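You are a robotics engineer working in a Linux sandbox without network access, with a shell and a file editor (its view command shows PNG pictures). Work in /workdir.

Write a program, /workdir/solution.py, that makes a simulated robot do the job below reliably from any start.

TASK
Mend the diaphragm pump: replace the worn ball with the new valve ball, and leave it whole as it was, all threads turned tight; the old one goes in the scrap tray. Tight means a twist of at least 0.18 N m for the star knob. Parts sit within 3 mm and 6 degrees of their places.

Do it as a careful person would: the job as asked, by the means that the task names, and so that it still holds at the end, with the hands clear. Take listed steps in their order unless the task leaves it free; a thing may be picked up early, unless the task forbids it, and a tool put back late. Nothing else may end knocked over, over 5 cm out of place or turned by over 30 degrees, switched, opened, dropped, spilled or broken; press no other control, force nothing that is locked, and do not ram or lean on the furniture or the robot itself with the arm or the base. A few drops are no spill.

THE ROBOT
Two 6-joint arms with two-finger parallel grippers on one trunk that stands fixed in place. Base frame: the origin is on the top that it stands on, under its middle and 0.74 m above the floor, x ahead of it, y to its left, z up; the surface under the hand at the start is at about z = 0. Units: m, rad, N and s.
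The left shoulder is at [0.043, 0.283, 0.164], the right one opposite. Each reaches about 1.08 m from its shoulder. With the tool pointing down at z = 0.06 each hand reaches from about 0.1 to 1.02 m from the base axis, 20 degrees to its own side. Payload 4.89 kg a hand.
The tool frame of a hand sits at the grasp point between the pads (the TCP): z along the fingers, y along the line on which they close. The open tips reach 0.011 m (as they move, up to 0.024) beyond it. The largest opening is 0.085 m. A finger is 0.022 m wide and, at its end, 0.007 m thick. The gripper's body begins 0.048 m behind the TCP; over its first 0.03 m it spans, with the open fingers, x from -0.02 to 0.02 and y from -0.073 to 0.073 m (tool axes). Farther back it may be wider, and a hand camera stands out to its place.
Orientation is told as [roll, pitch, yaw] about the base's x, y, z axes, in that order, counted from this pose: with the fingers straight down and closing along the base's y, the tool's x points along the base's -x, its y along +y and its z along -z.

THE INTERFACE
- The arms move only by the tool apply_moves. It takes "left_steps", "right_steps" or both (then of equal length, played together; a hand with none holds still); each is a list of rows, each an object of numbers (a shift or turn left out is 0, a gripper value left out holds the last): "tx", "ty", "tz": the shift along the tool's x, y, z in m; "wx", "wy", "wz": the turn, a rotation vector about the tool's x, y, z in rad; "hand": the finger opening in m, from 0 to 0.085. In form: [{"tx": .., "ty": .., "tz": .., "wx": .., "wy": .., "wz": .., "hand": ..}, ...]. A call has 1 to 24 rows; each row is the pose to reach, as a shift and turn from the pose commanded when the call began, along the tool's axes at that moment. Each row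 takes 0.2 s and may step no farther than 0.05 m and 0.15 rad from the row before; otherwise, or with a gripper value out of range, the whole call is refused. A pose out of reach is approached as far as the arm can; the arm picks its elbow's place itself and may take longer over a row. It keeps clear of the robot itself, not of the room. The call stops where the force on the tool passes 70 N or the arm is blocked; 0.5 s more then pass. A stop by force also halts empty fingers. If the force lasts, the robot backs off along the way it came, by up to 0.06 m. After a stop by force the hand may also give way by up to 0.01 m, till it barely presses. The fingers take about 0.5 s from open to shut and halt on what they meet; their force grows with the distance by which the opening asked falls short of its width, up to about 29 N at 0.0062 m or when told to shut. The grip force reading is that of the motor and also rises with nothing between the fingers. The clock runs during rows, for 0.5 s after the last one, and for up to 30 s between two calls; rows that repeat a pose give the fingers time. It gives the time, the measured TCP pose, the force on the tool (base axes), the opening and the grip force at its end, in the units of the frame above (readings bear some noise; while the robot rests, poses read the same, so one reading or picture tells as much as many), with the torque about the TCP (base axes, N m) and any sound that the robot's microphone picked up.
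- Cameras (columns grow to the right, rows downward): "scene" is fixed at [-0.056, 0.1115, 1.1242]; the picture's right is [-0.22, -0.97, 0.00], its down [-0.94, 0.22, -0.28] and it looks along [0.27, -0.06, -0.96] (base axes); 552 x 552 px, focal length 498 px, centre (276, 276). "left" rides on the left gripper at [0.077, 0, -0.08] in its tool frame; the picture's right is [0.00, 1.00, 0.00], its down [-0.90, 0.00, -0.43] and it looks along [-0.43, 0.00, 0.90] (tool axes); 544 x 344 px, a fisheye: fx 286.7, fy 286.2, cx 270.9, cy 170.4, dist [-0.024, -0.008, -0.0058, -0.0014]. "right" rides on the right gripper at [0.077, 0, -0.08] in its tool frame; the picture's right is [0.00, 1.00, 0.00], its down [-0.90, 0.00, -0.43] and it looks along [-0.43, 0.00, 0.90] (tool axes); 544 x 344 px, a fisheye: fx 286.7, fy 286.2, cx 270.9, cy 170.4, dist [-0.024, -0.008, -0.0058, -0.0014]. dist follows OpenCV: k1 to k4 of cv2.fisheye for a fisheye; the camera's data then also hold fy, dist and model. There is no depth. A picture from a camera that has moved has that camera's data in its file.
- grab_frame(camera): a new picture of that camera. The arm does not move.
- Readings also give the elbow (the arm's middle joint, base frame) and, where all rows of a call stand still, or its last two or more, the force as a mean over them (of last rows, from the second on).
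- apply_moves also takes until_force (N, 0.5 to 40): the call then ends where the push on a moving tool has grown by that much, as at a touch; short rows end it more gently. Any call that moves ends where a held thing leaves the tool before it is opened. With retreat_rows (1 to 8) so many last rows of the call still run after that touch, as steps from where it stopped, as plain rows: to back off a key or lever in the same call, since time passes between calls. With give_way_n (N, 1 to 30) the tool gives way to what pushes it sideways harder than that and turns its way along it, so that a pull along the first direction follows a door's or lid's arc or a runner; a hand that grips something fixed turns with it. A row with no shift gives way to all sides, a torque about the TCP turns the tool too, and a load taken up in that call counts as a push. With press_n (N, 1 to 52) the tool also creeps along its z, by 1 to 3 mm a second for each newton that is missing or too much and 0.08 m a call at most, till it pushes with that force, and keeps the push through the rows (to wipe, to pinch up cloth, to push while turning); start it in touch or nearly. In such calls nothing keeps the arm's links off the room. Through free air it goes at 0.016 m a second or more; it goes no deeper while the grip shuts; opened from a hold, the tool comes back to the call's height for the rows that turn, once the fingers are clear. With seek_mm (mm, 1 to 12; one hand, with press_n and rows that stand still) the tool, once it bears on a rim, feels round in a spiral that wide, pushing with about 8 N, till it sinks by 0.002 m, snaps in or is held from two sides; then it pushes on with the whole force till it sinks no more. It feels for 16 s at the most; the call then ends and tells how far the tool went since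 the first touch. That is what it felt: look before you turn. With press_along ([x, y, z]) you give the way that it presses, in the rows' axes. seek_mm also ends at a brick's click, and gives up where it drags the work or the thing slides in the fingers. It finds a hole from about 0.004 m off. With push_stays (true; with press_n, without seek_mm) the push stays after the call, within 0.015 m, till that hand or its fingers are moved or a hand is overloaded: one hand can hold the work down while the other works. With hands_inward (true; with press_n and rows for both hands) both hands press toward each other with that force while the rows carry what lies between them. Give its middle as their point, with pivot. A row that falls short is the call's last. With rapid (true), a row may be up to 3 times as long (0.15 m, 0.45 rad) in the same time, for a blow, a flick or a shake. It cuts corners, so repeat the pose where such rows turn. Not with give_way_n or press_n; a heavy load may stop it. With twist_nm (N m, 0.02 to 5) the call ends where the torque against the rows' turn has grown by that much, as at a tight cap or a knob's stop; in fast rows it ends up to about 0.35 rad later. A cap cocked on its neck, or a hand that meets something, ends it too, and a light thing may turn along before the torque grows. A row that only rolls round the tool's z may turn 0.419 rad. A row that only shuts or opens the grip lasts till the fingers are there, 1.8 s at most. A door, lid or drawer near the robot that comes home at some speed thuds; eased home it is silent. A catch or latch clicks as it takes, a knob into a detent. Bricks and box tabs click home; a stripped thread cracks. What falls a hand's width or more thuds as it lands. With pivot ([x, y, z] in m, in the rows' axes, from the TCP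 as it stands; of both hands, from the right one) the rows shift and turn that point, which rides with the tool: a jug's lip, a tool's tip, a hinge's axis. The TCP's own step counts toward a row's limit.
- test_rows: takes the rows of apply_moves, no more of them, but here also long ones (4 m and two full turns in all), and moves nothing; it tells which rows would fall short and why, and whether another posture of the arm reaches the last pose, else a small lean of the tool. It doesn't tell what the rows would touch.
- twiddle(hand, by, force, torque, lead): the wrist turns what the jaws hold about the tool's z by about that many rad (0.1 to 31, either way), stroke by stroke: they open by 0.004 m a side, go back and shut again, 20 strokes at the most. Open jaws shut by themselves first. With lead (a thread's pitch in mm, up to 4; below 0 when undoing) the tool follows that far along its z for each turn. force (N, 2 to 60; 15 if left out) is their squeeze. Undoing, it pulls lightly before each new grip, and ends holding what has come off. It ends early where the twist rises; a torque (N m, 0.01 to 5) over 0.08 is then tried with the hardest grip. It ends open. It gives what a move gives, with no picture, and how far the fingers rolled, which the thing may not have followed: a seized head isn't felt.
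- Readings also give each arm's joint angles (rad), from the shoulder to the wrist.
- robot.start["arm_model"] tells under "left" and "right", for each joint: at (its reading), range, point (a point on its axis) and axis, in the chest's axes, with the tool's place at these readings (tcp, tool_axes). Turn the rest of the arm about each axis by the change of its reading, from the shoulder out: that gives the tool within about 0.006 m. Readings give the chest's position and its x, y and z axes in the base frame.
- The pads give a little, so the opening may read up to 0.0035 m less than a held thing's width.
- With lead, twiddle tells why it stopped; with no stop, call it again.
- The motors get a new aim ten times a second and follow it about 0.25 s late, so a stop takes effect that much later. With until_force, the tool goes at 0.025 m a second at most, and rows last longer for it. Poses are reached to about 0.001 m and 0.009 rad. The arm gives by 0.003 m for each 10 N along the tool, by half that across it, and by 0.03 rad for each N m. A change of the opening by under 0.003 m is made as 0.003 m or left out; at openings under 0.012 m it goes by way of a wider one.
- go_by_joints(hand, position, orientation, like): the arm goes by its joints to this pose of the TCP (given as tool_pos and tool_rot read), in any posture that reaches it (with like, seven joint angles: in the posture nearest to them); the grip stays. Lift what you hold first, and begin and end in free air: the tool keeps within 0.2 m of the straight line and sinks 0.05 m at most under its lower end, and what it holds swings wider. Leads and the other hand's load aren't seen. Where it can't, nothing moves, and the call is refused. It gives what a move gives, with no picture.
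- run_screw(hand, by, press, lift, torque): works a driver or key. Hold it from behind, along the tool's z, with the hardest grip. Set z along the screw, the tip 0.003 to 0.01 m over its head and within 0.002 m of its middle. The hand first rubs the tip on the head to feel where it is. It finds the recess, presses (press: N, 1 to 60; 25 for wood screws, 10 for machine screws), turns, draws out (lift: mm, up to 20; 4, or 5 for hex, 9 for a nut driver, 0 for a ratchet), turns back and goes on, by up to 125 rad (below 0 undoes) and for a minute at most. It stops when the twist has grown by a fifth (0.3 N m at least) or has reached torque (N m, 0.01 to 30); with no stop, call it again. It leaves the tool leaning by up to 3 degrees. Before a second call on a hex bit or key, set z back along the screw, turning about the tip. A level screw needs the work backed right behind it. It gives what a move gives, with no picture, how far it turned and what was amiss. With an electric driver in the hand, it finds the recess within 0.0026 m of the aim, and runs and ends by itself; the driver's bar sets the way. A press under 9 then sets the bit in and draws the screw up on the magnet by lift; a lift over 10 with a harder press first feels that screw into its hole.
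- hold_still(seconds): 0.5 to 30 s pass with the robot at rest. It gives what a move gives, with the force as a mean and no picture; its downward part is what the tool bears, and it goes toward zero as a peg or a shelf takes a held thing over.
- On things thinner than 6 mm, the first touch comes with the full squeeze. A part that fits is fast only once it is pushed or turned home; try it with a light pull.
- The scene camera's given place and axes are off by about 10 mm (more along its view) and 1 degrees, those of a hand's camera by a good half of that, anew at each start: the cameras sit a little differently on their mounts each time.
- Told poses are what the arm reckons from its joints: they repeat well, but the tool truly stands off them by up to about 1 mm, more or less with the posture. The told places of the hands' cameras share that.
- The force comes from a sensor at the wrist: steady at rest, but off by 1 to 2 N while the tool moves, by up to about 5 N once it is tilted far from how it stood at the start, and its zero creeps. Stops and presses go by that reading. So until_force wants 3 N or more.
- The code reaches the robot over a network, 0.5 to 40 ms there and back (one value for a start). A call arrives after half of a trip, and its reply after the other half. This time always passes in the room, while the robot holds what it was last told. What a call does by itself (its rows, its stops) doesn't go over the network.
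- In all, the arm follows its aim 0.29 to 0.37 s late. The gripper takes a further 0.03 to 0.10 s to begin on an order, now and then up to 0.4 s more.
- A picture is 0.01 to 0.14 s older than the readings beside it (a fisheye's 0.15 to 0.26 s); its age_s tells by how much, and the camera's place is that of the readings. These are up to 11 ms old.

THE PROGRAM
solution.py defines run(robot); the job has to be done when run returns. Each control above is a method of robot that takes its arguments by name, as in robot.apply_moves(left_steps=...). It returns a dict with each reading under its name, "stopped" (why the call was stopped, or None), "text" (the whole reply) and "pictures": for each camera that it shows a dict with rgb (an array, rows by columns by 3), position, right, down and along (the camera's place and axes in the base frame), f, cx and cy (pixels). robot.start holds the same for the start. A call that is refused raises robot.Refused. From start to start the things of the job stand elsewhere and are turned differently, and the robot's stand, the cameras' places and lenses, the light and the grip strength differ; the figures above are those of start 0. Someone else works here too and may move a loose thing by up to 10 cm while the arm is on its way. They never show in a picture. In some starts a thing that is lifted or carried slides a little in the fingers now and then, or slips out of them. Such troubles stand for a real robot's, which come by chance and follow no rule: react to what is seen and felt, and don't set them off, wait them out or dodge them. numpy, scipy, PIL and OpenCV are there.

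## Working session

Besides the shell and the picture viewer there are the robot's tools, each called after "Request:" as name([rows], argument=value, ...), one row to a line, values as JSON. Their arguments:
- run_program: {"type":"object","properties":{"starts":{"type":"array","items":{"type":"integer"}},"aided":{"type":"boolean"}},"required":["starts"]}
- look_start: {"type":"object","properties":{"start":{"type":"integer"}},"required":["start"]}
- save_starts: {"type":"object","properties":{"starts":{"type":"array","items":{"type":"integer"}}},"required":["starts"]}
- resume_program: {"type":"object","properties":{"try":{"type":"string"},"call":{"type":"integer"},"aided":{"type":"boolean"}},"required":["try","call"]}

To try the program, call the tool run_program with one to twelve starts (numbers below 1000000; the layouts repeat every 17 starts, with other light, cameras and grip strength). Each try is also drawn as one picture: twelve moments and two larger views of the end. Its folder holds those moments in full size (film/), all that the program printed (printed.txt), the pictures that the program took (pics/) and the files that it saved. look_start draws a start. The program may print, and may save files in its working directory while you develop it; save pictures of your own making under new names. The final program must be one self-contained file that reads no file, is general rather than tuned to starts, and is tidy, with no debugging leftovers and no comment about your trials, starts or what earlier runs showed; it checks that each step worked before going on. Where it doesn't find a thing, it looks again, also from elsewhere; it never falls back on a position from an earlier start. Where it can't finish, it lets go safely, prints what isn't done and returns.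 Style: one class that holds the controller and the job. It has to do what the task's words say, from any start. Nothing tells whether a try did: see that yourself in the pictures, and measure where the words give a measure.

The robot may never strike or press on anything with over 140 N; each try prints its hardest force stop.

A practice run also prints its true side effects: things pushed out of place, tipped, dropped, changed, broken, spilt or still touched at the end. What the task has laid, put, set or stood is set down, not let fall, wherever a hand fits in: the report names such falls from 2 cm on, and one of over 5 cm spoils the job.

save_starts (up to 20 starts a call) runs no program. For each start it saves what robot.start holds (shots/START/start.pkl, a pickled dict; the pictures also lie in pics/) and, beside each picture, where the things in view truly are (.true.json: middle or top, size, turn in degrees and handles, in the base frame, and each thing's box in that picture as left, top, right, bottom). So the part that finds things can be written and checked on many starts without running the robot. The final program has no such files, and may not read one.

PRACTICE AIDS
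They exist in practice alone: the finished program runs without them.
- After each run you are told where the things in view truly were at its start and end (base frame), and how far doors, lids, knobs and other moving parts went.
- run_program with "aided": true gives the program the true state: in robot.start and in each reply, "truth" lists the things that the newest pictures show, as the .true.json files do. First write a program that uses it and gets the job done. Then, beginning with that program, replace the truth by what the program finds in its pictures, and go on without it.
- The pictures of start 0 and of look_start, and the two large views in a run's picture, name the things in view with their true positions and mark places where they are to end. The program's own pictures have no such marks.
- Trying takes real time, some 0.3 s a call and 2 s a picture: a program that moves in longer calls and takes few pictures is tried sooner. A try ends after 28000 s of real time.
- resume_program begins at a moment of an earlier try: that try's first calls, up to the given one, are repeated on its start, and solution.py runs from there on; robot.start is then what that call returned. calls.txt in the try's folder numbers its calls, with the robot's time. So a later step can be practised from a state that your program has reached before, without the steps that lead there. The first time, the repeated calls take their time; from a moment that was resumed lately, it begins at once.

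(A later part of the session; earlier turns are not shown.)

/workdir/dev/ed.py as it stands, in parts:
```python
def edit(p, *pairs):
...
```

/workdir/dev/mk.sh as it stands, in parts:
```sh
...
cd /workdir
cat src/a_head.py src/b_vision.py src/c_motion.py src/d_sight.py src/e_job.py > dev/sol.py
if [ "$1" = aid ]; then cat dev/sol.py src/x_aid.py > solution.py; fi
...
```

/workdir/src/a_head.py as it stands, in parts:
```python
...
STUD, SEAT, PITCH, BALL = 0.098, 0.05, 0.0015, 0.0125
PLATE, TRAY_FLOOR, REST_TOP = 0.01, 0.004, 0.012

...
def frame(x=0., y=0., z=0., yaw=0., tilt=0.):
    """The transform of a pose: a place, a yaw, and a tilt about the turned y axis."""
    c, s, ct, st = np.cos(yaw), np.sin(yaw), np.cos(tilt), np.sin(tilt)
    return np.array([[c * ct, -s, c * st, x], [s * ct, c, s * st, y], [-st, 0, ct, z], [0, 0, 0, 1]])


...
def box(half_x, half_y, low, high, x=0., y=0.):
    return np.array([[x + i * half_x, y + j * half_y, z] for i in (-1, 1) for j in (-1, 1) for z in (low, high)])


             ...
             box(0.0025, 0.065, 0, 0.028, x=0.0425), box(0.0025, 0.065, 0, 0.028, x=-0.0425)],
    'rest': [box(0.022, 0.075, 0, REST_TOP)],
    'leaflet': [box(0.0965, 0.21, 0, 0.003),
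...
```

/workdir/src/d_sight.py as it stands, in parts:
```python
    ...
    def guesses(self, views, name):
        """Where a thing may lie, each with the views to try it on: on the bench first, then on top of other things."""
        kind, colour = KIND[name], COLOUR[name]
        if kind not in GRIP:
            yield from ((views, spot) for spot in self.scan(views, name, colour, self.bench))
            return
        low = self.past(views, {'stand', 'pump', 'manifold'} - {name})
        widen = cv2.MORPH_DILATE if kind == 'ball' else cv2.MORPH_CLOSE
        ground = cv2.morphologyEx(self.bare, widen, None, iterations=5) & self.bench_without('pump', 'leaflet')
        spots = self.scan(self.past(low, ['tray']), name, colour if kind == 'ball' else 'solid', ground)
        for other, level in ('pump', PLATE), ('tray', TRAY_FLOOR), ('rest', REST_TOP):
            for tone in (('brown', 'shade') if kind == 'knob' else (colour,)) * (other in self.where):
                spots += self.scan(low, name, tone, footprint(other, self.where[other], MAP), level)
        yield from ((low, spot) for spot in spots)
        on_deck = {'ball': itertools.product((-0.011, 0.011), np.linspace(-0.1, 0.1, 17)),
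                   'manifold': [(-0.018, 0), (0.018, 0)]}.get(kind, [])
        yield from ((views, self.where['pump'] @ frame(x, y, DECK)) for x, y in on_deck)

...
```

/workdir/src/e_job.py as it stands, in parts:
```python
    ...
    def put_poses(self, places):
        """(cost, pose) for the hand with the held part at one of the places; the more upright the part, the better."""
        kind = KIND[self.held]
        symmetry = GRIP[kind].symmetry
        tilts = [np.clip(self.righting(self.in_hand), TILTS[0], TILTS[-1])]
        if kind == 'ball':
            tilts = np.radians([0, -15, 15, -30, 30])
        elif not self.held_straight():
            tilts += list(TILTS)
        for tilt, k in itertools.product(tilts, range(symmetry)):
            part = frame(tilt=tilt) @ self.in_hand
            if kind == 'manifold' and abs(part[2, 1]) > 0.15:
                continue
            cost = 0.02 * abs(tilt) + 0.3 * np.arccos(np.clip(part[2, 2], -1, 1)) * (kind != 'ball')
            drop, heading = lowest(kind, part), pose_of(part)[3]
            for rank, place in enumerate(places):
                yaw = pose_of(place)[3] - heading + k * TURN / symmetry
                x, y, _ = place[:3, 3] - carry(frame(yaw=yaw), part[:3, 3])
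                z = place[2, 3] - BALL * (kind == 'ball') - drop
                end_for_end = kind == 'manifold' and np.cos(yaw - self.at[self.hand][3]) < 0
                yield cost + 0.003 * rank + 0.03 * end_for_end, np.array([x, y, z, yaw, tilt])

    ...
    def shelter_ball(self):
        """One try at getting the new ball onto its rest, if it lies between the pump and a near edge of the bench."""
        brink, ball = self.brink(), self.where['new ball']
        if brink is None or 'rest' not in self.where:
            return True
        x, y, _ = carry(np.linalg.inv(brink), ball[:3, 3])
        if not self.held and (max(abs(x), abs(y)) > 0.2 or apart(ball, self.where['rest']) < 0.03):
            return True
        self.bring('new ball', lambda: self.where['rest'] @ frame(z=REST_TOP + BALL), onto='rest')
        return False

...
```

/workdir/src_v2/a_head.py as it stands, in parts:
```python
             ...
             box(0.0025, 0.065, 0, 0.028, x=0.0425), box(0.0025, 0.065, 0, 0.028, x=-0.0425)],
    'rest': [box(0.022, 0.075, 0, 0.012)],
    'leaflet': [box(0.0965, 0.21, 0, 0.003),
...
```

```bash
cd /workdir; grep -v "^ *[0-9.]*     " runs/047_start14/log.txt | sed -n '/^ 6[0-9][0-9]/,/^ 86/p' | cut -c1-200 | head -80; echo; grep -v "^ *[0-9.]*     " runs/047_start15/log.txt | sed -n '/^ 57/,/^ 84/p' | grep -E "HOVER|PUT|TAKE|FOUND|AGAIN" | cut -c1-200 | head -60
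```

```text
 611.3 HOVER manifold left held None [0.349, -0.05, 0.025, -3.142, -0.6]
 617.7 GUARD [0.349, -0.05, 0.025, -3.142, -0.6] brink [0.354, -0.05]
 623.8 HOVER manifold right held None [0.243, -0.054, 0.056, -1.568, 0.0]
 624.8 LOOK 37 take/look_again/look_again manifold
 624.8 AGAIN manifold [0.243, -0.055, 0.0] err [0.0, -0.7, 0.0] yaw 0.1 tilt 0/0 [(0.63, 1.0)]
 633.8 TAKE manifold True 
 635.2 STOP stopped in row 4 (right hand): the held thing left the tool; the commanded pose is now the measured one [0.223, -0.052, 0.142, -1.565, -0.005]
 635.2 SEARCH manifold [0.223, -0.052, 0.0] []
 655.4 LOOK 38 search/search/look_round manifold
 661.0 LOOK 39 search/search/look_round manifold
 666.5 LOOK 40 search/search/look_round manifold
 666.5 LOCATE manifold 3 0.55 [0.271, -0.052, 0.021]
 666.5 FOUND after 3 manifold [0.271, -0.052, 0.021] err [-3.2, -1.7, 0.2] yaw 0.4 tilt 90/90 [(0.58, 0.1), (0.55, 0.0)]
 666.5 CPU 4.8 ['look_round', '<genexpr>', 'travel', 'venture', 'follow', 'send']
 673.8 LOOK 41 close_pump/review/look_round manifold
 679.2 LOOK 42 close_pump/review/look_round manifold
 684.8 LOOK 43 close_pump/review/look_round manifold
 684.8 LOCATE new ball 3 1.00 [0.135, -0.0, 0.133]
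 684.8 FOUND new ball [0.135, -0.0, 0.133] err [-0.3, -0.3, 0.0] yaw 0.0 tilt 0/56 []
 684.8 LOCATE sound ball 3 1.00 [0.135, -0.1, 0.133]
 684.8 FOUND sound ball [0.135, -0.1, 0.133] err [-0.4, -0.3, 0.0] yaw 0.0 tilt 0/0 []
 684.8 STEP fill_seats ()
 684.8 GUARD False brink [0.354, -0.05]
 690.5 HOVER manifold right held None [0.331, -0.048, 0.025, 0.059, 0.873]
 691.5 LOOK 44 take/look_again/look_again manifold
 691.5 SEARCH manifold [0.271, -0.052, 0.021] [(0.07, 0.0)]
 696.9 LOOK 45 search/search/look_round manifold
 702.4 LOOK 46 search/search/look_round manifold
 707.9 LOOK 47 search/search/look_round manifold
 707.9 LOCATE manifold 3 0.61 [0.271, -0.052, 0.021]
 707.9 FOUND after 3 manifold [0.271, -0.052, 0.021] err [-3.3, -1.6, 0.2] yaw 0.5 tilt 90/90 [(0.68, 0.0), (0.25, -0.3)]
 707.9 TAKE manifold False 
 707.9 CPU 5.5 ['look_round', '<genexpr>', 'travel', 'venture', 'follow', 'send']
 716.0 LOOK 48 close_pump/review/look_round manifold
 721.5 LOOK 49 close_pump/review/look_round manifold
 727.0 LOOK 50 close_pump/review/look_round manifold
 727.0 LOCATE new ball 3 1.00 [0.135, -0.0, 0.133]
 727.0 FOUND new ball [0.135, -0.0, 0.133] err [-0.3, -0.3, 0.0] yaw 0.0 tilt 0/56 []
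 727.0 LOCATE sound ball 3 1.00 [0.135, -0.1, 0.133]
 727.0 FOUND sound ball [0.135, -0.1, 0.133] err [-0.4, -0.3, 0.0] yaw 0.0 tilt 0/0 []
 727.0 STEP fill_seats ()
 727.0 GUARD False brink [0.354, -0.05]
 731.3 HOVER manifold right held None [0.331, -0.048, 0.025, 0.062, 0.873]
 732.3 LOOK 51 take/look_again/look_again manifold
 732.3 AGAIN manifold [0.271, -0.052, 0.021] err [-3.3, -1.6, 0.2] yaw 0.5 tilt 90/90 [(0.07, 0.0)]
 740.5 TAKE manifold True 
 749.1 HOVER manifold right held manifold [0.243, -0.054, 0.063, 3.141, -0.258]
 757.7 SEARCH manifold [0.243, -0.054, 0.0] []
 760.9 LOOK 52 search/search/look_round manifold
 766.4 LOOK 53 search/search/look_round manifold
 771.9 LOOK 54 search/search/look_round manifold
 771.9 LOCATE manifold 3 0.73 [0.239, -0.055, 0.0]
 771.9 FOUND after 3 manifold [0.239, -0.055, 0.0] err [-0.3, -0.0, 0.0] yaw 0.1 tilt 0/0 [(0.76, 1.0), (0.49, -1.0)]
 771.9 PUT manifold True None
 771.9 CPU 4.8 ['look_round', '<genexpr>', 'travel', 'venture', 'follow', 'send']
 779.1 LOOK 55 close_pump/review/look_round manifold
 784.6 LOOK 56 close_pump/review/look_round manifold
 790.1 LOOK 57 close_pump/review/look_round manifold
 790.1 LOCATE new ball 3 1.00 [0.135, -0.0, 0.133]
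 790.1 FOUND new ball [0.135, -0.0, 0.133] err [-0.3, -0.3, 0.0] yaw 0.0 tilt 0/56 []
 790.1 LOCATE sound ball 3 1.00 [0.135, -0.1, 0.133]
 790.1 FOUND sound ball [0.135, -0.1, 0.133] err [-0.4, -0.3, 0.0] yaw 0.0 tilt 0/0 []
 790.1 STEP fill_seats ()
 808.5 HOVER manifold left held None [0.349, -0.05, 0.025, -3.142, -0.6]
 814.0 GUARD [0.349, -0.05, 0.025, -3.142, -0.6] brink [0.354, -0.05]
 820.1 HOVER manifold right held None [0.239, -0.055, 0.056, -1.568, 0.0]
 821.2 LOOK 58 take/look_again/look_again manifold
 821.2 AGAIN manifold [0.238, -0.055, 0.0] err [-0.5, -0.4, 0.0] yaw 0.2 tilt 0/0 [(0.67, 1.0)]
 830.6 TAKE manifold True 
 834.9 HOVER manifold right held manifold [0.135, -0.05, 0.178, -1.571, -0.0]
 850.0 LOOK 59 put/look_again/look_again manifold
 850.0 AGAIN manifold [0.135, -0.05, 0.122] err [-0.4, -0.3, 0.0] yaw -0.0 tilt 0/0 []
 850.0 PUT manifold True None
 850.0 HOVER manifold right held None [0.135, -0.05, 0.178, -1.571, 0.0]
 858.8 STEP screw_on ('first knob',)
 872.2 HOVER first knob left held None [0.072, 0.108, 0.029, -1.286, 0.0]
 873.2 LOOK 60 take/look_again/look_again first knob
 873.2 AGAIN first knob [0.072, 0.108, 0.0] err [-0.3, -0.2, 0.0] yaw -0.2 tilt 0/0 [(0.71, 1.0)]
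 880.5 TAKE first knob True 
 885.2 HOVER first knob left held first knob [0.134, 0.047, 0.194, -1.255, -0.0]

 576.9 FOUND new ball [0.135, -0.0, 0.133] err [0.1, -0.3, 0.0] yaw 0.0 tilt 0/41 []
 576.9 FOUND sound ball [0.135, -0.1, 0.133] err [0.2, -0.3, 0.0] yaw 0.0 tilt 0/0 []
 581.6 HOVER manifold right held None [0.337, -0.012, 0.027, 3.13, -0.698]
 622.6 FOUND after 6 manifold [0.286, 0.068, 0.021] err [-0.7, -0.5, 0.2] yaw -0.1 tilt 90/90 [(0.68, 0.0), (0.27, -0.4)]
 622.6 TAKE manifold False 
 650.6 FOUND new ball [0.135, -0.0, 0.133] err [0.1, -0.3, 0.0] yaw 0.0 tilt 0/41 []
 650.6 FOUND sound ball [0.135, -0.1, 0.133] err [0.2, -0.3, 0.0] yaw 0.0 tilt 0/0 []
 664.9 HOVER manifold left held None [0.347, 0.068, 0.025, -0.001, 0.873]
 681.8 FOUND after 3 manifold [0.286, 0.069, 0.021] err [-0.6, -0.5, 0.2] yaw -0.1 tilt 90/90 [(0.64, 0.0), (0.26, -0.3)]
 681.8 TAKE manifold False 
 712.1 FOUND new ball [0.135, -0.0, 0.133] err [0.1, -0.3, 0.0] yaw 0.0 tilt 0/41 []
 712.1 FOUND sound ball [0.135, -0.1, 0.133] err [0.2, -0.3, 0.0] yaw 0.0 tilt 0/0 []
 725.6 HOVER manifold left held None [0.347, 0.068, 0.025, -0.001, 0.873]
 726.6 AGAIN manifold [0.286, 0.069, 0.021] err [-0.6, -0.5, 0.2] yaw -0.1 tilt 90/90 [(0.16, 0.0)]
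 733.7 TAKE manifold True 
 738.1 HOVER manifold left held manifold [0.27, 0.126, 0.063, 0.002, -0.258]
 763.0 FOUND after 3 manifold [0.25, 0.125, 0.0] err [-0.4, -0.9, 0.0] yaw -0.5 tilt 0/0 [(0.68, 1.0), (0.47, -1.0)]
 763.0 PUT manifold True None
 791.1 FOUND new ball [0.135, -0.0, 0.133] err [0.1, -0.3, 0.0] yaw 0.0 tilt 0/41 []
 791.1 FOUND sound ball [0.135, -0.1, 0.133] err [0.2, -0.3, 0.0] yaw 0.0 tilt 0/0 []
 794.4 HOVER manifold right held None [0.349, -0.05, 0.025, 3.142, -0.6]
 807.2 HOVER manifold left held None [0.25, 0.125, 0.056, 1.563, 0.0]
 808.2 AGAIN manifold [0.25, 0.126, 0.0] err [-0.4, -0.4, 0.0] yaw -0.5 tilt 0/0 [(0.72, 1.0)]
 816.8 TAKE manifold True 
 823.3 HOVER manifold left held manifold [0.135, -0.051, 0.178, 1.573, -0.0]
 837.4 AGAIN manifold [0.135, -0.051, 0.122] err [-0.3, -0.5, 0.0] yaw 0.1 tilt 0/0 []
 837.4 PUT manifold True None
 837.4 HOVER manifold left held None [0.135, -0.051, 0.178, 1.573, 0.0]
```

View /workdir/runs/047_start3/film.png

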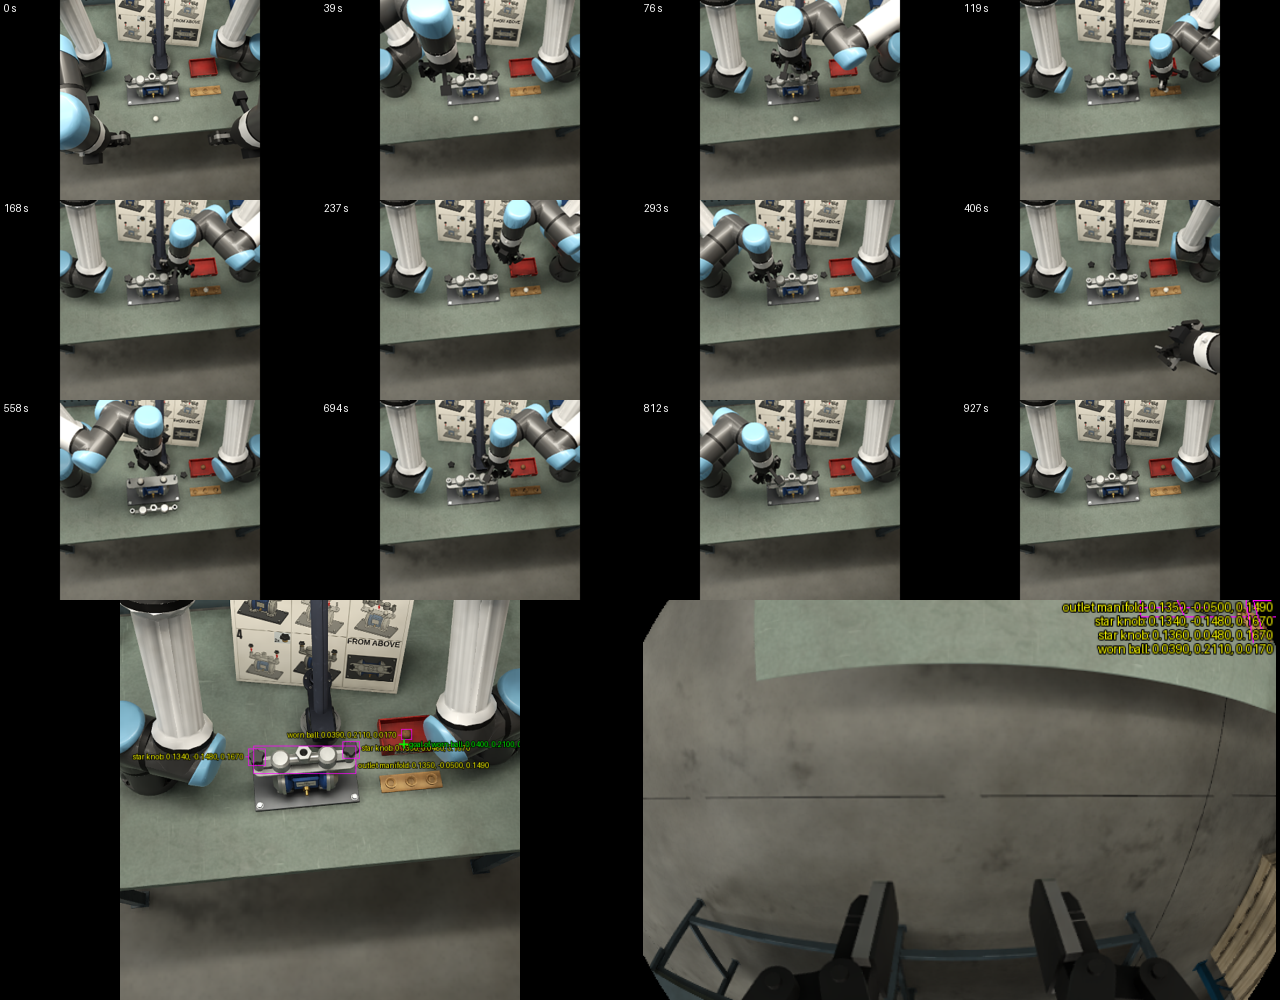

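```bash
cd /workdir; cat > /tmp/e.py <<'E'
from ed import edit
edit('src/a_head.py',
("PLATE, TRAY_FLOOR, REST_TOP = 0.01, 0.004, 0.012","PLATE, TRAY_FLOOR, REST_FLOOR = 0.01, 0.004, 0.0075"),
("box(0.022, 0.075, 0, REST_TOP)","box(0.022, 0.075, 0, 0.012)"))
edit('src/d_sight.py',("('rest', REST_TOP)","('rest', REST_FLOOR)"))
edit('src/e_job.py',
("frame(z=REST_TOP + BALL), onto='rest')","frame(z=REST_FLOOR + BALL))"),
("0.03 * end_for_end","0.08 * end_for_end"))
E
cd dev; PYTHONPATH=.:$PYTHONPATH python3 /tmp/e.py; cd ..; sh dev/mk.sh drop "LEFT = {'manifold': 3}; LEAST_Z = 0.2; LOUD = False; WHOLE = False; PATIENCE = 1900"; python3 -c "import solution"
```

```text
(no output)
```

Request:
run_program(starts=[3,8,11,14,15,20,25,28,31,32,37,42], aided=true)

```text
start 3: the program ran to its end; ended at 1031 s after 614 calls; force stops 0; side effects: dp manifold on the floor; dp manifold was dropped, not set down; picture: runs/048_start3/film.png
truly, at the start (base frame, m): valve ball middle [0.277, -0.048, 0.013], turned 137.0 degrees; outlet manifold middle [0.135, -0.05, 0.149], turned 90.0 degrees; star knob middle [0.135, -0.147, 0.167], turned 90.0 degrees; star knob middle [0.135, 0.049, 0.167], turned 90.0 degrees; scrap tray top [0.04, 0.21, 0.004], turned 90.0 degrees
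truly, at the end (base frame, m): valve ball middle [0.135, -0.1, 0.133], turned 90.0 degrees; valve ball middle [0.135, 0.0, 0.133], turned 118.0 degrees; outlet manifold middle [0.785, 0.255, -0.713], turned -115.0 degrees; star knob middle [-0.01, -0.145, 0.011], turned -109.0 degrees; star knob middle [0.072, 0.11, 0.011], turned 77.0 degrees; worn ball middle [0.039, 0.212, 0.017], turned 30.0 degrees; scrap tray top [0.04, 0.21, 0.004], turned 90.0 degrees
the manifold slipped out
the manifold slipped out
the manifold slipped out
END 1031 cpu 80

start 8: the program ran to its end; ended at 629 s after 399 calls; force stops 0; side effects: dp manifold on the floor; picture: runs/048_start8/film.png
truly, at the start (base frame, m): valve ball middle [0.253, 0.045, 0.013], turned 154.0 degrees; outlet manifold middle [0.135, -0.05, 0.149], turned 90.0 degrees; star knob middle [0.135, -0.147, 0.167], turned 90.0 degrees; star knob middle [0.135, 0.049, 0.167], turned 90.0 degrees; scrap tray top [0.04, 0.21, 0.004], turned 90.0 degrees
truly, at the end (base frame, m): valve ball middle [0.135, -0.1, 0.133], turned 90.0 degrees; valve ball middle [0.135, 0.0, 0.133], turned 126.0 degrees; outlet manifold middle [0.107, 0.257, -0.719], turned 122.0 degrees; star knob middle [-0.009, -0.145, 0.011], turned -104.0 degrees; star knob middle [0.071, 0.11, 0.011], turned 75.0 degrees; worn ball middle [0.039, 0.207, 0.017], turned 30.0 degrees; scrap tray top [0.04, 0.21, 0.004], turned 90.0 degrees
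the manifold slipped out
the manifold slipped out
END 629 cpu 39

start 11: the program ran to its end; ended at 1189 s after 737 calls; force stops 0; side effects: none; picture: runs/048_start11/film.png
truly, at the start (base frame, m): valve ball middle [0.228, 0.175, 0.013], turned 155.0 degrees; outlet manifold middle [0.135, -0.05, 0.149], turned 90.0 degrees; star knob middle [0.135, -0.147, 0.167], turned 90.0 degrees; star knob middle [0.135, 0.049, 0.167], turned 90.0 degrees; scrap tray top [0.04, 0.21, 0.004], turned 90.0 degrees
truly, at the end (base frame, m): valve ball middle [0.135, -0.1, 0.133], turned 90.0 degrees; valve ball middle [0.135, 0.0, 0.133], turned 174.0 degrees; outlet manifold middle [0.135, -0.05, 0.149], turned 90.0 degrees; star knob middle [-0.01, -0.145, 0.011], turned -109.0 degrees; star knob middle [0.073, 0.108, 0.011], turned 66.0 degrees; worn ball middle [0.041, 0.211, 0.017], turned 134.0 degrees; scrap tray top [0.04, 0.21, 0.004], turned 90.0 degrees
the manifold slipped out
the manifold slipped out
the manifold slipped out
END 1189 cpu 98

start 14: the program ran to its end; ended at 1195 s after 710 calls; force stops 0; side effects: dp manifold was dropped, not set down; picture: runs/048_start14/film.png
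truly, at the start (base frame, m): valve ball middle [0.287, -0.052, 0.013], turned -60.0 degrees; outlet manifold middle [0.135, -0.05, 0.149], turned 90.0 degrees; star knob middle [0.135, -0.147, 0.167], turned 90.0 degrees; star knob middle [0.135, 0.049, 0.167], turned 90.0 degrees; scrap tray top [0.04, 0.21, 0.004], turned 90.0 degrees
truly, at the end (base frame, m): valve ball middle [0.135, -0.1, 0.133], turned 90.0 degrees; valve ball middle [0.135, 0.0, 0.133], turned -65.0 degrees; outlet manifold middle [0.135, -0.05, 0.149], turned -90.0 degrees; star knob middle [-0.009, -0.145, 0.011], turned -108.0 degrees; star knob middle [0.073, 0.109, 0.011], turned 57.0 degrees; worn ball middle [0.041, 0.213, 0.017], turned 31.0 degrees; scrap tray top [0.04, 0.21, 0.004], turned 90.0 degrees
the manifold slipped out
the manifold slipped out
the manifold slipped out
END 1195 cpu 89

start 15: the program ran to its end; ended at 696 s after 442 calls; force stops 0; side effects: dp manifold on the floor; picture: runs/048_start15/film.png
truly, at the start (base frame, m): valve ball middle [0.257, -0.148, 0.013], turned -97.0 degrees; outlet manifold middle [0.135, -0.05, 0.149], turned 90.0 degrees; star knob middle [0.135, -0.147, 0.167], turned 90.0 degrees; star knob middle [0.135, 0.049, 0.167], turned 90.0 degrees; scrap tray top [0.04, 0.21, 0.004], turned 90.0 degrees
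truly, at the end (base frame, m): valve ball middle [0.135, -0.1, 0.133], turned 90.0 degrees; valve ball middle [0.135, 0.0, 0.133], turned -122.0 degrees; outlet manifold middle [1.002, 0.343, -0.713], turned -139.0 degrees; star knob middle [-0.01, -0.145, 0.011], turned -108.0 degrees; star knob middle [0.072, 0.11, 0.011], turned 71.0 degrees; worn ball middle [0.041, 0.214, 0.017], turned 30.0 degrees; scrap tray top [0.04, 0.21, 0.004], turned 90.0 degrees
the manifold slipped out
the manifold slipped out
END 696 cpu 48

start 20: the program ran to its end; ended at 1424 s after 863 calls; force stops 0; side effects: dp manifold was dropped, not set down; picture: runs/048_start20/film.png
truly, at the start (base frame, m): valve ball middle [0.277, -0.048, 0.013], turned 137.0 degrees; outlet manifold middle [0.135, -0.05, 0.149], turned 90.0 degrees; star knob middle [0.135, -0.147, 0.167], turned 90.0 degrees; star knob middle [0.135, 0.049, 0.167], turned 90.0 degrees; scrap tray top [0.04, 0.21, 0.004], turned 90.0 degrees
truly, at the end (base frame, m): outlet manifold middle [0.135, -0.05, 0.149], turned 90.0 degrees; star knob middle [-0.009, -0.145, 0.011], turned -108.0 degrees; star knob middle [0.072, 0.109, 0.011], turned 69.0 degrees; worn ball middle [0.039, 0.211, 0.017], turned 30.0 degrees; scrap tray top [0.04, 0.21, 0.004], turned 90.0 degrees
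the manifold slipped out
the manifold slipped out
the manifold slipped out
END 1424 cpu 131

start 25: the program ran to its end; ended at 785 s after 506 calls; force stops 0; side effects: dp manifold on the floor; dp manifold was dropped, not set down; picture: runs/048_start25/film.png
truly, at the start (base frame, m): valve ball middle [0.253, 0.045, 0.013], turned 154.0 degrees; outlet manifold middle [0.135, -0.05, 0.149], turned 90.0 degrees; star knob middle [0.135, -0.147, 0.167], turned 90.0 degrees; star knob middle [0.135, 0.049, 0.167], turned 90.0 degrees; scrap tray top [0.04, 0.21, 0.004], turned 90.0 degrees
truly, at the end (base frame, m): valve ball middle [0.135, -0.1, 0.133], turned 90.0 degrees; valve ball middle [0.135, 0.0, 0.133], turned 124.0 degrees; outlet manifold middle [0.521, -0.188, -0.719], turned -113.0 degrees; star knob middle [-0.009, -0.146, 0.011], turned -106.0 degrees; star knob middle [0.072, 0.11, 0.011], turned 70.0 degrees; worn ball middle [0.04, 0.212, 0.017], turned 30.0 degrees; scrap tray top [0.04, 0.21, 0.004], turned 90.0 degrees
the manifold slipped out
the manifold slipped out
the manifold slipped out
END 785 cpu 53

start 28: the program ran to its end; ended at 979 s after 590 calls; force stops 0; side effects: dp manifold on the floor; dp manifold was dropped, not set down; picture: runs/048_start28/film.png
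truly, at the start (base frame, m): valve ball middle [0.228, 0.175, 0.013], turned 155.0 degrees; outlet manifold middle [0.135, -0.05, 0.149], turned 90.0 degrees; star knob middle [0.135, -0.147, 0.167], turned 90.0 degrees; star knob middle [0.135, 0.049, 0.167], turned 90.0 degrees; scrap tray top [0.04, 0.21, 0.004], turned 90.0 degrees
truly, at the end (base frame, m): valve ball middle [0.135, -0.1, 0.133], turned 90.0 degrees; valve ball middle [0.135, 0.0, 0.133], turned 110.0 degrees; outlet manifold middle [0.582, 0.035, -0.719], turned -88.0 degrees; star knob middle [-0.009, -0.145, 0.011], turned -106.0 degrees; star knob middle [0.072, 0.109, 0.011], turned 71.0 degrees; worn ball middle [0.041, 0.213, 0.017], turned 29.0 degrees; scrap tray top [0.04, 0.21, 0.004], turned 90.0 degrees
the manifold slipped out
the manifold slipped out
the manifold slipped out
END 979 cpu 72

start 31: the program ran to its end; ended at 1171 s after 707 calls; force stops 0; side effects: none; picture: runs/048_start31/film.png
truly, at the start (base frame, m): valve ball middle [0.288, -0.052, 0.013], turned -60.0 degrees; outlet manifold middle [0.135, -0.05, 0.149], turned 90.0 degrees; star knob middle [0.135, -0.147, 0.167], turned 90.0 degrees; star knob middle [0.135, 0.049, 0.167], turned 90.0 degrees; scrap tray top [0.04, 0.21, 0.004], turned 90.0 degrees
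truly, at the end (base frame, m): valve ball middle [0.135, -0.1, 0.133], turned 90.0 degrees; valve ball middle [0.135, 0.0, 0.133], turned -86.0 degrees; outlet manifold middle [0.135, -0.051, 0.149], turned 90.0 degrees; star knob middle [-0.01, -0.145, 0.011], turned -113.0 degrees; star knob middle [0.072, 0.108, 0.011], turned 71.0 degrees; worn ball middle [0.042, 0.213, 0.017], turned 31.0 degrees; scrap tray top [0.04, 0.21, 0.004], turned 90.0 degrees
the manifold slipped out
the manifold slipped out
the manifold slipped out
the manifold slipped out
END 1171 cpu 94

start 32: the program ran to its end; ended at 1684 s after 951 calls; force stops 0; side effects: dp manifold on the floor; picture: runs/048_start32/film.png
truly, at the start (base frame, m): valve ball middle [0.257, -0.148, 0.013], turned -97.0 degrees; outlet manifold middle [0.135, -0.05, 0.149], turned 90.0 degrees; star knob middle [0.135, -0.147, 0.167], turned 90.0 degrees; star knob middle [0.135, 0.049, 0.167], turned 90.0 degrees; scrap tray top [0.04, 0.21, 0.004], turned 90.0 degrees
truly, at the end (base frame, m): valve ball middle [0.135, -0.1, 0.133], turned 90.0 degrees; valve ball middle [0.135, 0.0, 0.133], turned -117.0 degrees; outlet manifold middle [0.44, 0.234, -0.719], turned -105.0 degrees; star knob middle [-0.009, -0.145, 0.011], turned -106.0 degrees; star knob middle [0.071, 0.11, 0.011], turned 73.0 degrees; worn ball middle [0.039, 0.207, 0.017], turned 30.0 degrees; scrap tray top [0.04, 0.21, 0.004], turned 90.0 degrees
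the manifold slipped out
END 1684 cpu 262

start 37: the program ran to its end; ended at 537 s after 346 calls; force stops 0; side effects: dp manifold on the floor; picture: runs/048_start37/film.png
truly, at the start (base frame, m): valve ball middle [0.277, -0.048, 0.013], turned 137.0 degrees; outlet manifold middle [0.135, -0.05, 0.149], turned 90.0 degrees; star knob middle [0.135, -0.147, 0.167], turned 90.0 degrees; star knob middle [0.135, 0.049, 0.167], turned 90.0 degrees; scrap tray top [0.04, 0.21, 0.004], turned 90.0 degrees
truly, at the end (base frame, m): valve ball middle [0.135, -0.1, 0.133], turned 90.0 degrees; valve ball middle [0.217, 0.179, 0.013], turned 152.0 degrees; outlet manifold middle [0.616, -0.514, -0.713], turned 19.0 degrees; star knob middle [-0.009, -0.144, 0.011], turned -107.0 degrees; star knob middle [0.261, 0.088, 0.011], turned -145.0 degrees; worn ball middle [0.135, 0.0, 0.133], turned 90.0 degrees; scrap tray top [0.04, 0.21, 0.004], turned 90.0 degrees
the manifold slipped out
the manifold slipped out
END 537 cpu 27

start 42: the program ran to its end; ended at 1104 s after 697 calls; force stops 0; side effects: dp manifold was dropped, not set down; picture: runs/048_start42/film.png
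truly, at the start (base frame, m): valve ball middle [0.253, 0.045, 0.013], turned 155.0 degrees; outlet manifold middle [0.135, -0.05, 0.149], turned 90.0 degrees; star knob middle [0.135, -0.147, 0.167], turned 90.0 degrees; star knob middle [0.135, 0.049, 0.167], turned 90.0 degrees; scrap tray top [0.04, 0.21, 0.004], turned 90.0 degrees
truly, at the end (base frame, m): valve ball middle [0.135, -0.1, 0.133], turned 90.0 degrees; valve ball middle [0.135, 0.0, 0.133], turned 124.0 degrees; outlet manifold middle [0.135, -0.05, 0.149], turned 90.0 degrees; star knob middle [-0.009, -0.145, 0.011], turned -106.0 degrees; star knob middle [0.072, 0.109, 0.011], turned 72.0 degrees; worn ball middle [0.039, 0.207, 0.017], turned 30.0 degrees; scrap tray top [0.04, 0.21, 0.004], turned 90.0 degrees
the manifold slipped out
the manifold slipped out
the manifold slipped out
END 1104 cpu 94
```

```bash
cd /workdir; for s in 3 8 11 14 15 20 25 28 31 32 37 42; do echo "== $s"; grep -E "DROP|GUARD \[|FAILED|SEARCH (new|rest)|AGAIN new" runs/048_start$s/log.txt | cut -c1-170; done
```

```text
== 3
  92.7 AGAIN new ball [0.276, -0.049, 0.013] err [-1.2, -0.6, -0.4] yaw 0.0 tilt 0/0 [(1.0, 1.0)]
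 117.5 AGAIN new ball [0.215, 0.179, 0.013] err [-1.5, -1.1, -0.4] yaw 0.0 tilt 0/0 [(1.0, 1.0)]
 415.4 GUARD [0.345, -0.05, 0.025, -3.143, -0.6] brink [0.35, -0.05]
 440.1 DROP manifold from [0.225, -0.161, 0.141] to ([0.227, -0.158, 0.027], 0, 'way 0.004')
 532.4 AGAIN new ball [0.216, 0.179, 0.013] err [-1.3, -1.5, -0.4] yaw 0.0 tilt 0/0 [(0.98, 1.0)]
 556.8 AGAIN new ball [0.133, -0.001, 0.133] err [-1.6, -0.7, 0.1] yaw 0.0 tilt 0/21 []
 607.3 GUARD [0.345, -0.05, 0.025, -3.143, -0.6] brink [0.35, -0.05]
 707.7 GUARD [0.345, -0.05, 0.025, -3.143, -0.6] brink [0.35, -0.05]
 732.4 DROP manifold from [0.207, -0.05, 0.182] to ([0.31, -0.045, 0.021], 90, 'way 0.103')
1022.3 DROP manifold from [0.147, -0.045, 0.182] to ([0.785, 0.255, -0.713], 0, 'way 0.705')
1022.3 FAILED close_pump () on the floor
== 8
  91.2 AGAIN new ball [0.252, 0.045, 0.013] err [-1.0, -0.0, -0.4] yaw 0.0 tilt 0/0 [(1.0, 1.0)]
 114.0 AGAIN new ball [0.216, 0.179, 0.013] err [-1.2, 0.3, -0.4] yaw 0.0 tilt 0/0 [(0.99, 1.0)]
 407.7 GUARD [0.345, -0.05, 0.025, -3.144, -0.6] brink [0.35, -0.05]
 430.5 DROP manifold from [0.204, -0.091, 0.182] to ([0.288, -0.074, 0.027], 0, 'way 0.086')
 543.6 AGAIN new ball [0.216, 0.179, 0.013] err [-0.9, -0.0, -0.4] yaw 0.0 tilt 0/0 [(1.0, 1.0)]
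 567.8 AGAIN new ball [0.134, 0.0, 0.133] err [-1.1, 0.0, 0.1] yaw 0.0 tilt 0/3 []
 622.0 DROP manifold from [0.202, -0.052, 0.182] to ([0.107, 0.257, -0.719], 90, 'way 0.323')
 622.0 FAILED close_pump () on the floor
== 11
 378.8 GUARD [0.35, -0.051, 0.025, -3.142, -0.6] brink [0.355, -0.051]
 401.3 DROP manifold from [0.16, -0.048, 0.182] to ([0.135, -0.05, 0.149], 0, 'way 0.025')
 455.2 GUARD [0.35, -0.051, 0.025, -3.142, -0.6] brink [0.355, -0.051]
 477.9 DROP manifold from [0.211, -0.049, 0.182] to ([0.29, -0.017, 0.021], 90, 'way 0.085')
 568.0 AGAIN new ball [0.229, 0.174, 0.013] err [0.8, -0.9, -0.4] yaw 0.0 tilt 0/0 [(1.0, 1.0)]
 591.7 AGAIN new ball [0.135, -0.002, 0.133] err [0.2, -1.6, 0.1] yaw 0.0 tilt 0/22 []
 755.4 GUARD [0.35, -0.051, 0.025, -3.142, -0.6] brink [0.355, -0.051]
 779.4 DROP manifold from [0.188, -0.054, 0.182] to ([0.254, -0.069, 0.021], 90, 'way 0.068')
1129.2 GUARD [0.35, -0.051, 0.025, -3.142, -0.6] brink [0.355, -0.051]
== 14
  91.7 AGAIN new ball [0.287, -0.053, 0.013] err [-0.2, -0.7, -0.4] yaw 0.0 tilt 0/0 [(1.0, 1.0)]
 116.2 AGAIN new ball [0.215, 0.178, 0.013] err [-0.6, -0.8, -0.4] yaw 0.0 tilt 0/0 [(1.0, 1.0)]
 406.9 GUARD [0.349, -0.05, 0.025, -3.141, -0.6] brink [0.354, -0.05]
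 432.7 DROP manifold from [0.215, -0.049, 0.141] to None
 548.3 AGAIN new ball [0.216, 0.178, 0.013] NO TRUTH [(1.0, 1.0)]
 573.0 AGAIN new ball [0.135, -0.001, 0.133] NO TRUTH []
 966.7 GUARD [0.349, -0.05, 0.025, -3.141, -0.6] brink [0.354, -0.05]
 989.8 DROP manifold from [0.213, -0.66, 0.182] to ([0.212, -0.657, 0.027], 0, 'way 0.003')
1059.8 GUARD [0.349, -0.05, 0.025, -3.141, -0.6] brink [0.354, -0.05]
1093.2 DROP manifold from [0.328, -0.195, 0.182] to ([0.292, -0.23, 0.027], 0, 'way 0.051')
== 15
  87.9 AGAIN new ball [0.256, -0.149, 0.013] err [-0.6, -0.9, -0.4] yaw 0.0 tilt 0/0 [(1.0, 1.0)]
 114.4 AGAIN new ball [0.215, 0.179, 0.013] err [-0.1, -1.2, -0.4] yaw 0.0 tilt 0/0 [(0.95, 1.0)]
 400.4 GUARD [0.349, -0.05, 0.025, -3.144, -0.6] brink [0.354, -0.05]
 424.0 DROP manifold from [0.234, -0.015, 0.182] to ([0.314, -0.015, 0.021], 101, 'way 0.080')
 537.4 AGAIN new ball [0.215, 0.178, 0.013] err [0.4, -1.6, -0.4] yaw 0.0 tilt 0/0 [(0.98, 1.0)]
 560.9 AGAIN new ball [0.135, -0.001, 0.133] err [-0.3, -0.6, 0.1] yaw 0.0 tilt 0/4 []
 689.0 DROP manifold from [0.188, -0.018, 0.182] to ([1.002, 0.343, -0.713], 0, 'way 0.890')
 689.0 FAILED close_pump () on the floor
== 20
  89.2 AGAIN new ball [0.276, -0.047, 0.013] err [-1.1, 1.2, -0.4] yaw 0.0 tilt 0/0 [(0.99, 1.0)]
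 114.0 AGAIN new ball [0.217, 0.181, 0.013] err [-1.1, 0.8, -0.4] yaw 0.0 tilt 0/1 [(0.97, 1.0)]
 393.4 GUARD [0.349, -0.049, 0.025, -3.141, -0.6] brink [0.354, -0.049]
 416.0 DROP manifold from [0.187, -0.095, 0.182] to ([0.317, -0.075, 0.021], 90, 'way 0.131')
 528.2 AGAIN new ball [0.217, 0.181, 0.013] err [-1.3, 0.7, -0.4] yaw 0.0 tilt 0/1 [(0.97, 1.0)]
 551.7 AGAIN new ball [0.134, 0.001, 0.133] err [-0.6, 1.4, 0.1] yaw 0.0 tilt 0/3 []
 683.8 GUARD [0.349, -0.049, 0.025, -3.141, -0.6] brink [0.354, -0.049]
 711.1 DROP manifold from [0.193, -0.001, 0.182] to ([0.277, 0.016, 0.021], 90, 'way 0.086')
 924.6 GUARD [0.349, -0.049, 0.025, -3.141, -0.6] brink [0.354, -0.049]
 949.7 DROP manifold from [0.173, -0.014, 0.182] to ([0.322, 0.063, 0.031], 137, 'way 0.168')
1360.5 GUARD [0.349, -0.049, 0.025, 3.142, -0.6] brink [0.354, -0.048]
== 25
  89.8 AGAIN new ball [0.252, 0.046, 0.013] err [-1.3, 0.8, -0.4] yaw 0.0 tilt 0/0 [(1.0, 1.0)]
 111.8 AGAIN new ball [0.216, 0.18, 0.013] err [-1.3, 1.1, -0.4] yaw 0.0 tilt 0/1 [(1.0, 1.0)]
 396.3 GUARD [0.346, -0.049, 0.025, -3.142, -0.6] brink [0.351, -0.049]
 420.7 DROP manifold from [0.214, -0.078, 0.182] to ([0.266, -0.118, 0.027], 0, 'way 0.066')
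 509.4 AGAIN new ball [0.216, 0.18, 0.013] err [-1.5, 0.7, -0.4] yaw 0.0 tilt 0/1 [(1.0, 1.0)]
 533.9 AGAIN new ball [0.134, 0.001, 0.133] err [-1.0, 0.9, 0.1] yaw 0.0 tilt 0/2 []
 582.9 GUARD [0.346, -0.049, 0.025, -3.142, -0.6] brink [0.351, -0.049]
 608.2 DROP manifold from [0.205, -0.076, 0.158] to ([0.249, -0.062, 0.021], 90, 'way 0.046')
 778.1 DROP manifold from [0.161, -0.061, 0.182] to ([0.521, -0.188, -0.719], 90, 'way 0.382')
 778.1 FAILED close_pump () on the floor
== 28
 369.8 GUARD [0.348, -0.051, 0.025, -3.145, -0.6] brink [0.353, -0.051]
 393.6 DROP manifold from [0.199, -0.048, 0.182] to None
 534.0 AGAIN new ball [0.227, 0.175, 0.013] NO TRUTH [(1.0, 1.0)]
 556.3 AGAIN new ball [0.135, 0.001, 0.133] NO TRUTH []
 844.4 GUARD [0.348, -0.051, 0.025, -3.145, -0.6] brink [0.353, -0.051]
 866.9 DROP manifold from [0.258, -0.676, 0.182] to ([0.258, -0.676, 0.027], 0, 'way 0.000')
 935.0 GUARD [0.348, -0.051, 0.025, -3.145, -0.6] brink [0.353, -0.051]
 964.3 DROP manifold from [0.403, -0.435, 0.182] to ([0.582, 0.035, -0.719], 90, 'way 0.503')
 964.3 FAILED close_pump () on the floor
== 31
  91.4 AGAIN new ball [0.288, -0.052, 0.013] err [-0.2, -0.3, -0.4] yaw 0.0 tilt 0/0 [(1.0, 1.0)]
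 117.6 AGAIN new ball [0.216, 0.178, 0.013] err [-0.4, -1.2, -0.4] yaw 0.0 tilt 0/1 [(1.0, 1.0)]
 408.0 GUARD [0.35, -0.049, 0.025, -3.138, -0.6] brink [0.355, -0.049]
 430.8 DROP manifold from [0.157, -0.065, 0.182] to ([0.135, -0.05, 0.149], 0, 'way 0.027')
 484.1 GUARD [0.35, -0.049, 0.025, -3.138, -0.6] brink [0.355, -0.049]
 508.5 DROP manifold from [0.157, -0.066, 0.182] to ([0.231, -0.039, 0.033], 8, 'way 0.079')
 623.0 AGAIN new ball [0.216, 0.178, 0.013] err [-0.3, -0.6, -0.4] yaw 0.0 tilt 0/1 [(1.0, 1.0)]
 647.1 AGAIN new ball [0.136, -0.0, 0.133] err [0.8, -0.2, 0.1] yaw 0.0 tilt 0/4 []
 696.4 GUARD [0.35, -0.049, 0.025, -3.138, -0.6] brink [0.355, -0.049]
 793.0 GUARD [0.35, -0.049, 0.025, -3.138, -0.6] brink [0.355, -0.049]
 818.0 DROP manifold from [0.136, -0.05, 0.182] to ([0.314, -0.09, 0.021], 98, 'way 0.183')
1110.1 GUARD [0.35, -0.049, 0.025, -3.138, -0.6] brink [0.355, -0.049]
== 32
  89.6 AGAIN new ball [0.256, -0.148, 0.013] err [-1.2, -0.5, -0.4] yaw 0.0 tilt 0/0 [(1.0, 1.0)]
 117.2 AGAIN new ball [0.215, 0.179, 0.013] err [-1.6, -1.3, -0.4] yaw 0.0 tilt 0/1 [(0.84, 1.0)]
 406.6 GUARD [0.346, -0.051, 0.025, -3.145, -0.6] brink [0.351, -0.051]
 430.2 DROP manifold from [0.173, -0.068, 0.182] to ([0.307, -0.04, 0.029], 134, 'way 0.136')
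 949.7 FAILED take_off ('manifold',) practice time is up
1023.2 AGAIN new ball [0.215, 0.179, 0.013] err [-1.6, -1.1, -0.4] yaw 0.0 tilt 0/1 [(0.97, 1.0)]
1048.7 AGAIN new ball [0.134, -0.0, 0.133] err [-1.1, -0.3, 0.1] yaw 0.0 tilt 0/10 []
1098.8 GUARD [0.346, -0.051, 0.025, -3.145, -0.6] brink [0.351, -0.051]
1669.1 FAILED close_pump () it takes too long
== 37
  88.6 AGAIN new ball [0.275, -0.047, 0.013] err [-1.6, 0.9, -0.4] yaw 0.0 tilt 0/0 [(1.0, 1.0)]
 113.1 AGAIN new ball [0.216, 0.181, 0.013] err [-1.2, 1.6, -0.4] yaw 0.0 tilt 0/1 [(0.97, 1.0)]
 397.1 GUARD [0.348, -0.051, 0.025, -3.145, -0.6] brink [0.353, -0.051]
 420.4 DROP manifold from [0.156, -0.068, 0.182] to ([0.135, -0.05, 0.149], 0, 'way 0.028')
 473.4 GUARD [0.348, -0.051, 0.025, -3.145, -0.6] brink [0.353, -0.051]
 497.4 DROP manifold from [0.214, -0.139, 0.182] to ([0.616, -0.514, -0.713], 0, 'way 0.550')
 497.4 FAILED take_off ('manifold',) on the floor
== 42
  90.0 AGAIN new ball [0.252, 0.045, 0.013] err [-1.3, -0.1, -0.4] yaw 0.0 tilt 0/0 [(1.0, 1.0)]
 113.0 AGAIN new ball [0.216, 0.179, 0.013] err [-1.2, 0.1, -0.4] yaw 0.0 tilt 0/1 [(1.0, 1.0)]
 397.5 GUARD [0.346, -0.05, 0.025, -3.142, -0.6] brink [0.351, -0.05]
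 420.3 DROP manifold from [0.228, -0.084, 0.183] to ([0.312, -0.08, 0.021], 103, 'way 0.085')
 512.0 AGAIN new ball [0.216, 0.179, 0.013] err [-1.4, -0.1, -0.4] yaw 0.0 tilt 0/1 [(0.98, 1.0)]
 537.5 AGAIN new ball [0.134, 0.0, 0.133] err [-1.1, 0.2, 0.1] yaw 0.0 tilt 0/4 []
 760.2 GUARD [0.346, -0.05, 0.025, -3.142, -0.6] brink [0.351, -0.05]
 785.4 DROP manifold from [0.159, -0.058, 0.182] to ([0.292, -0.145, 0.021], 90, 'way 0.159')
 989.7 DROP manifold from [0.242, -0.11, 0.168] to ([0.241, -0.111, 0.027], 0, 'way 0.001')
1043.0 GUARD [0.346, -0.05, 0.025, -3.142, -0.6] brink [0.351, -0.05]
```

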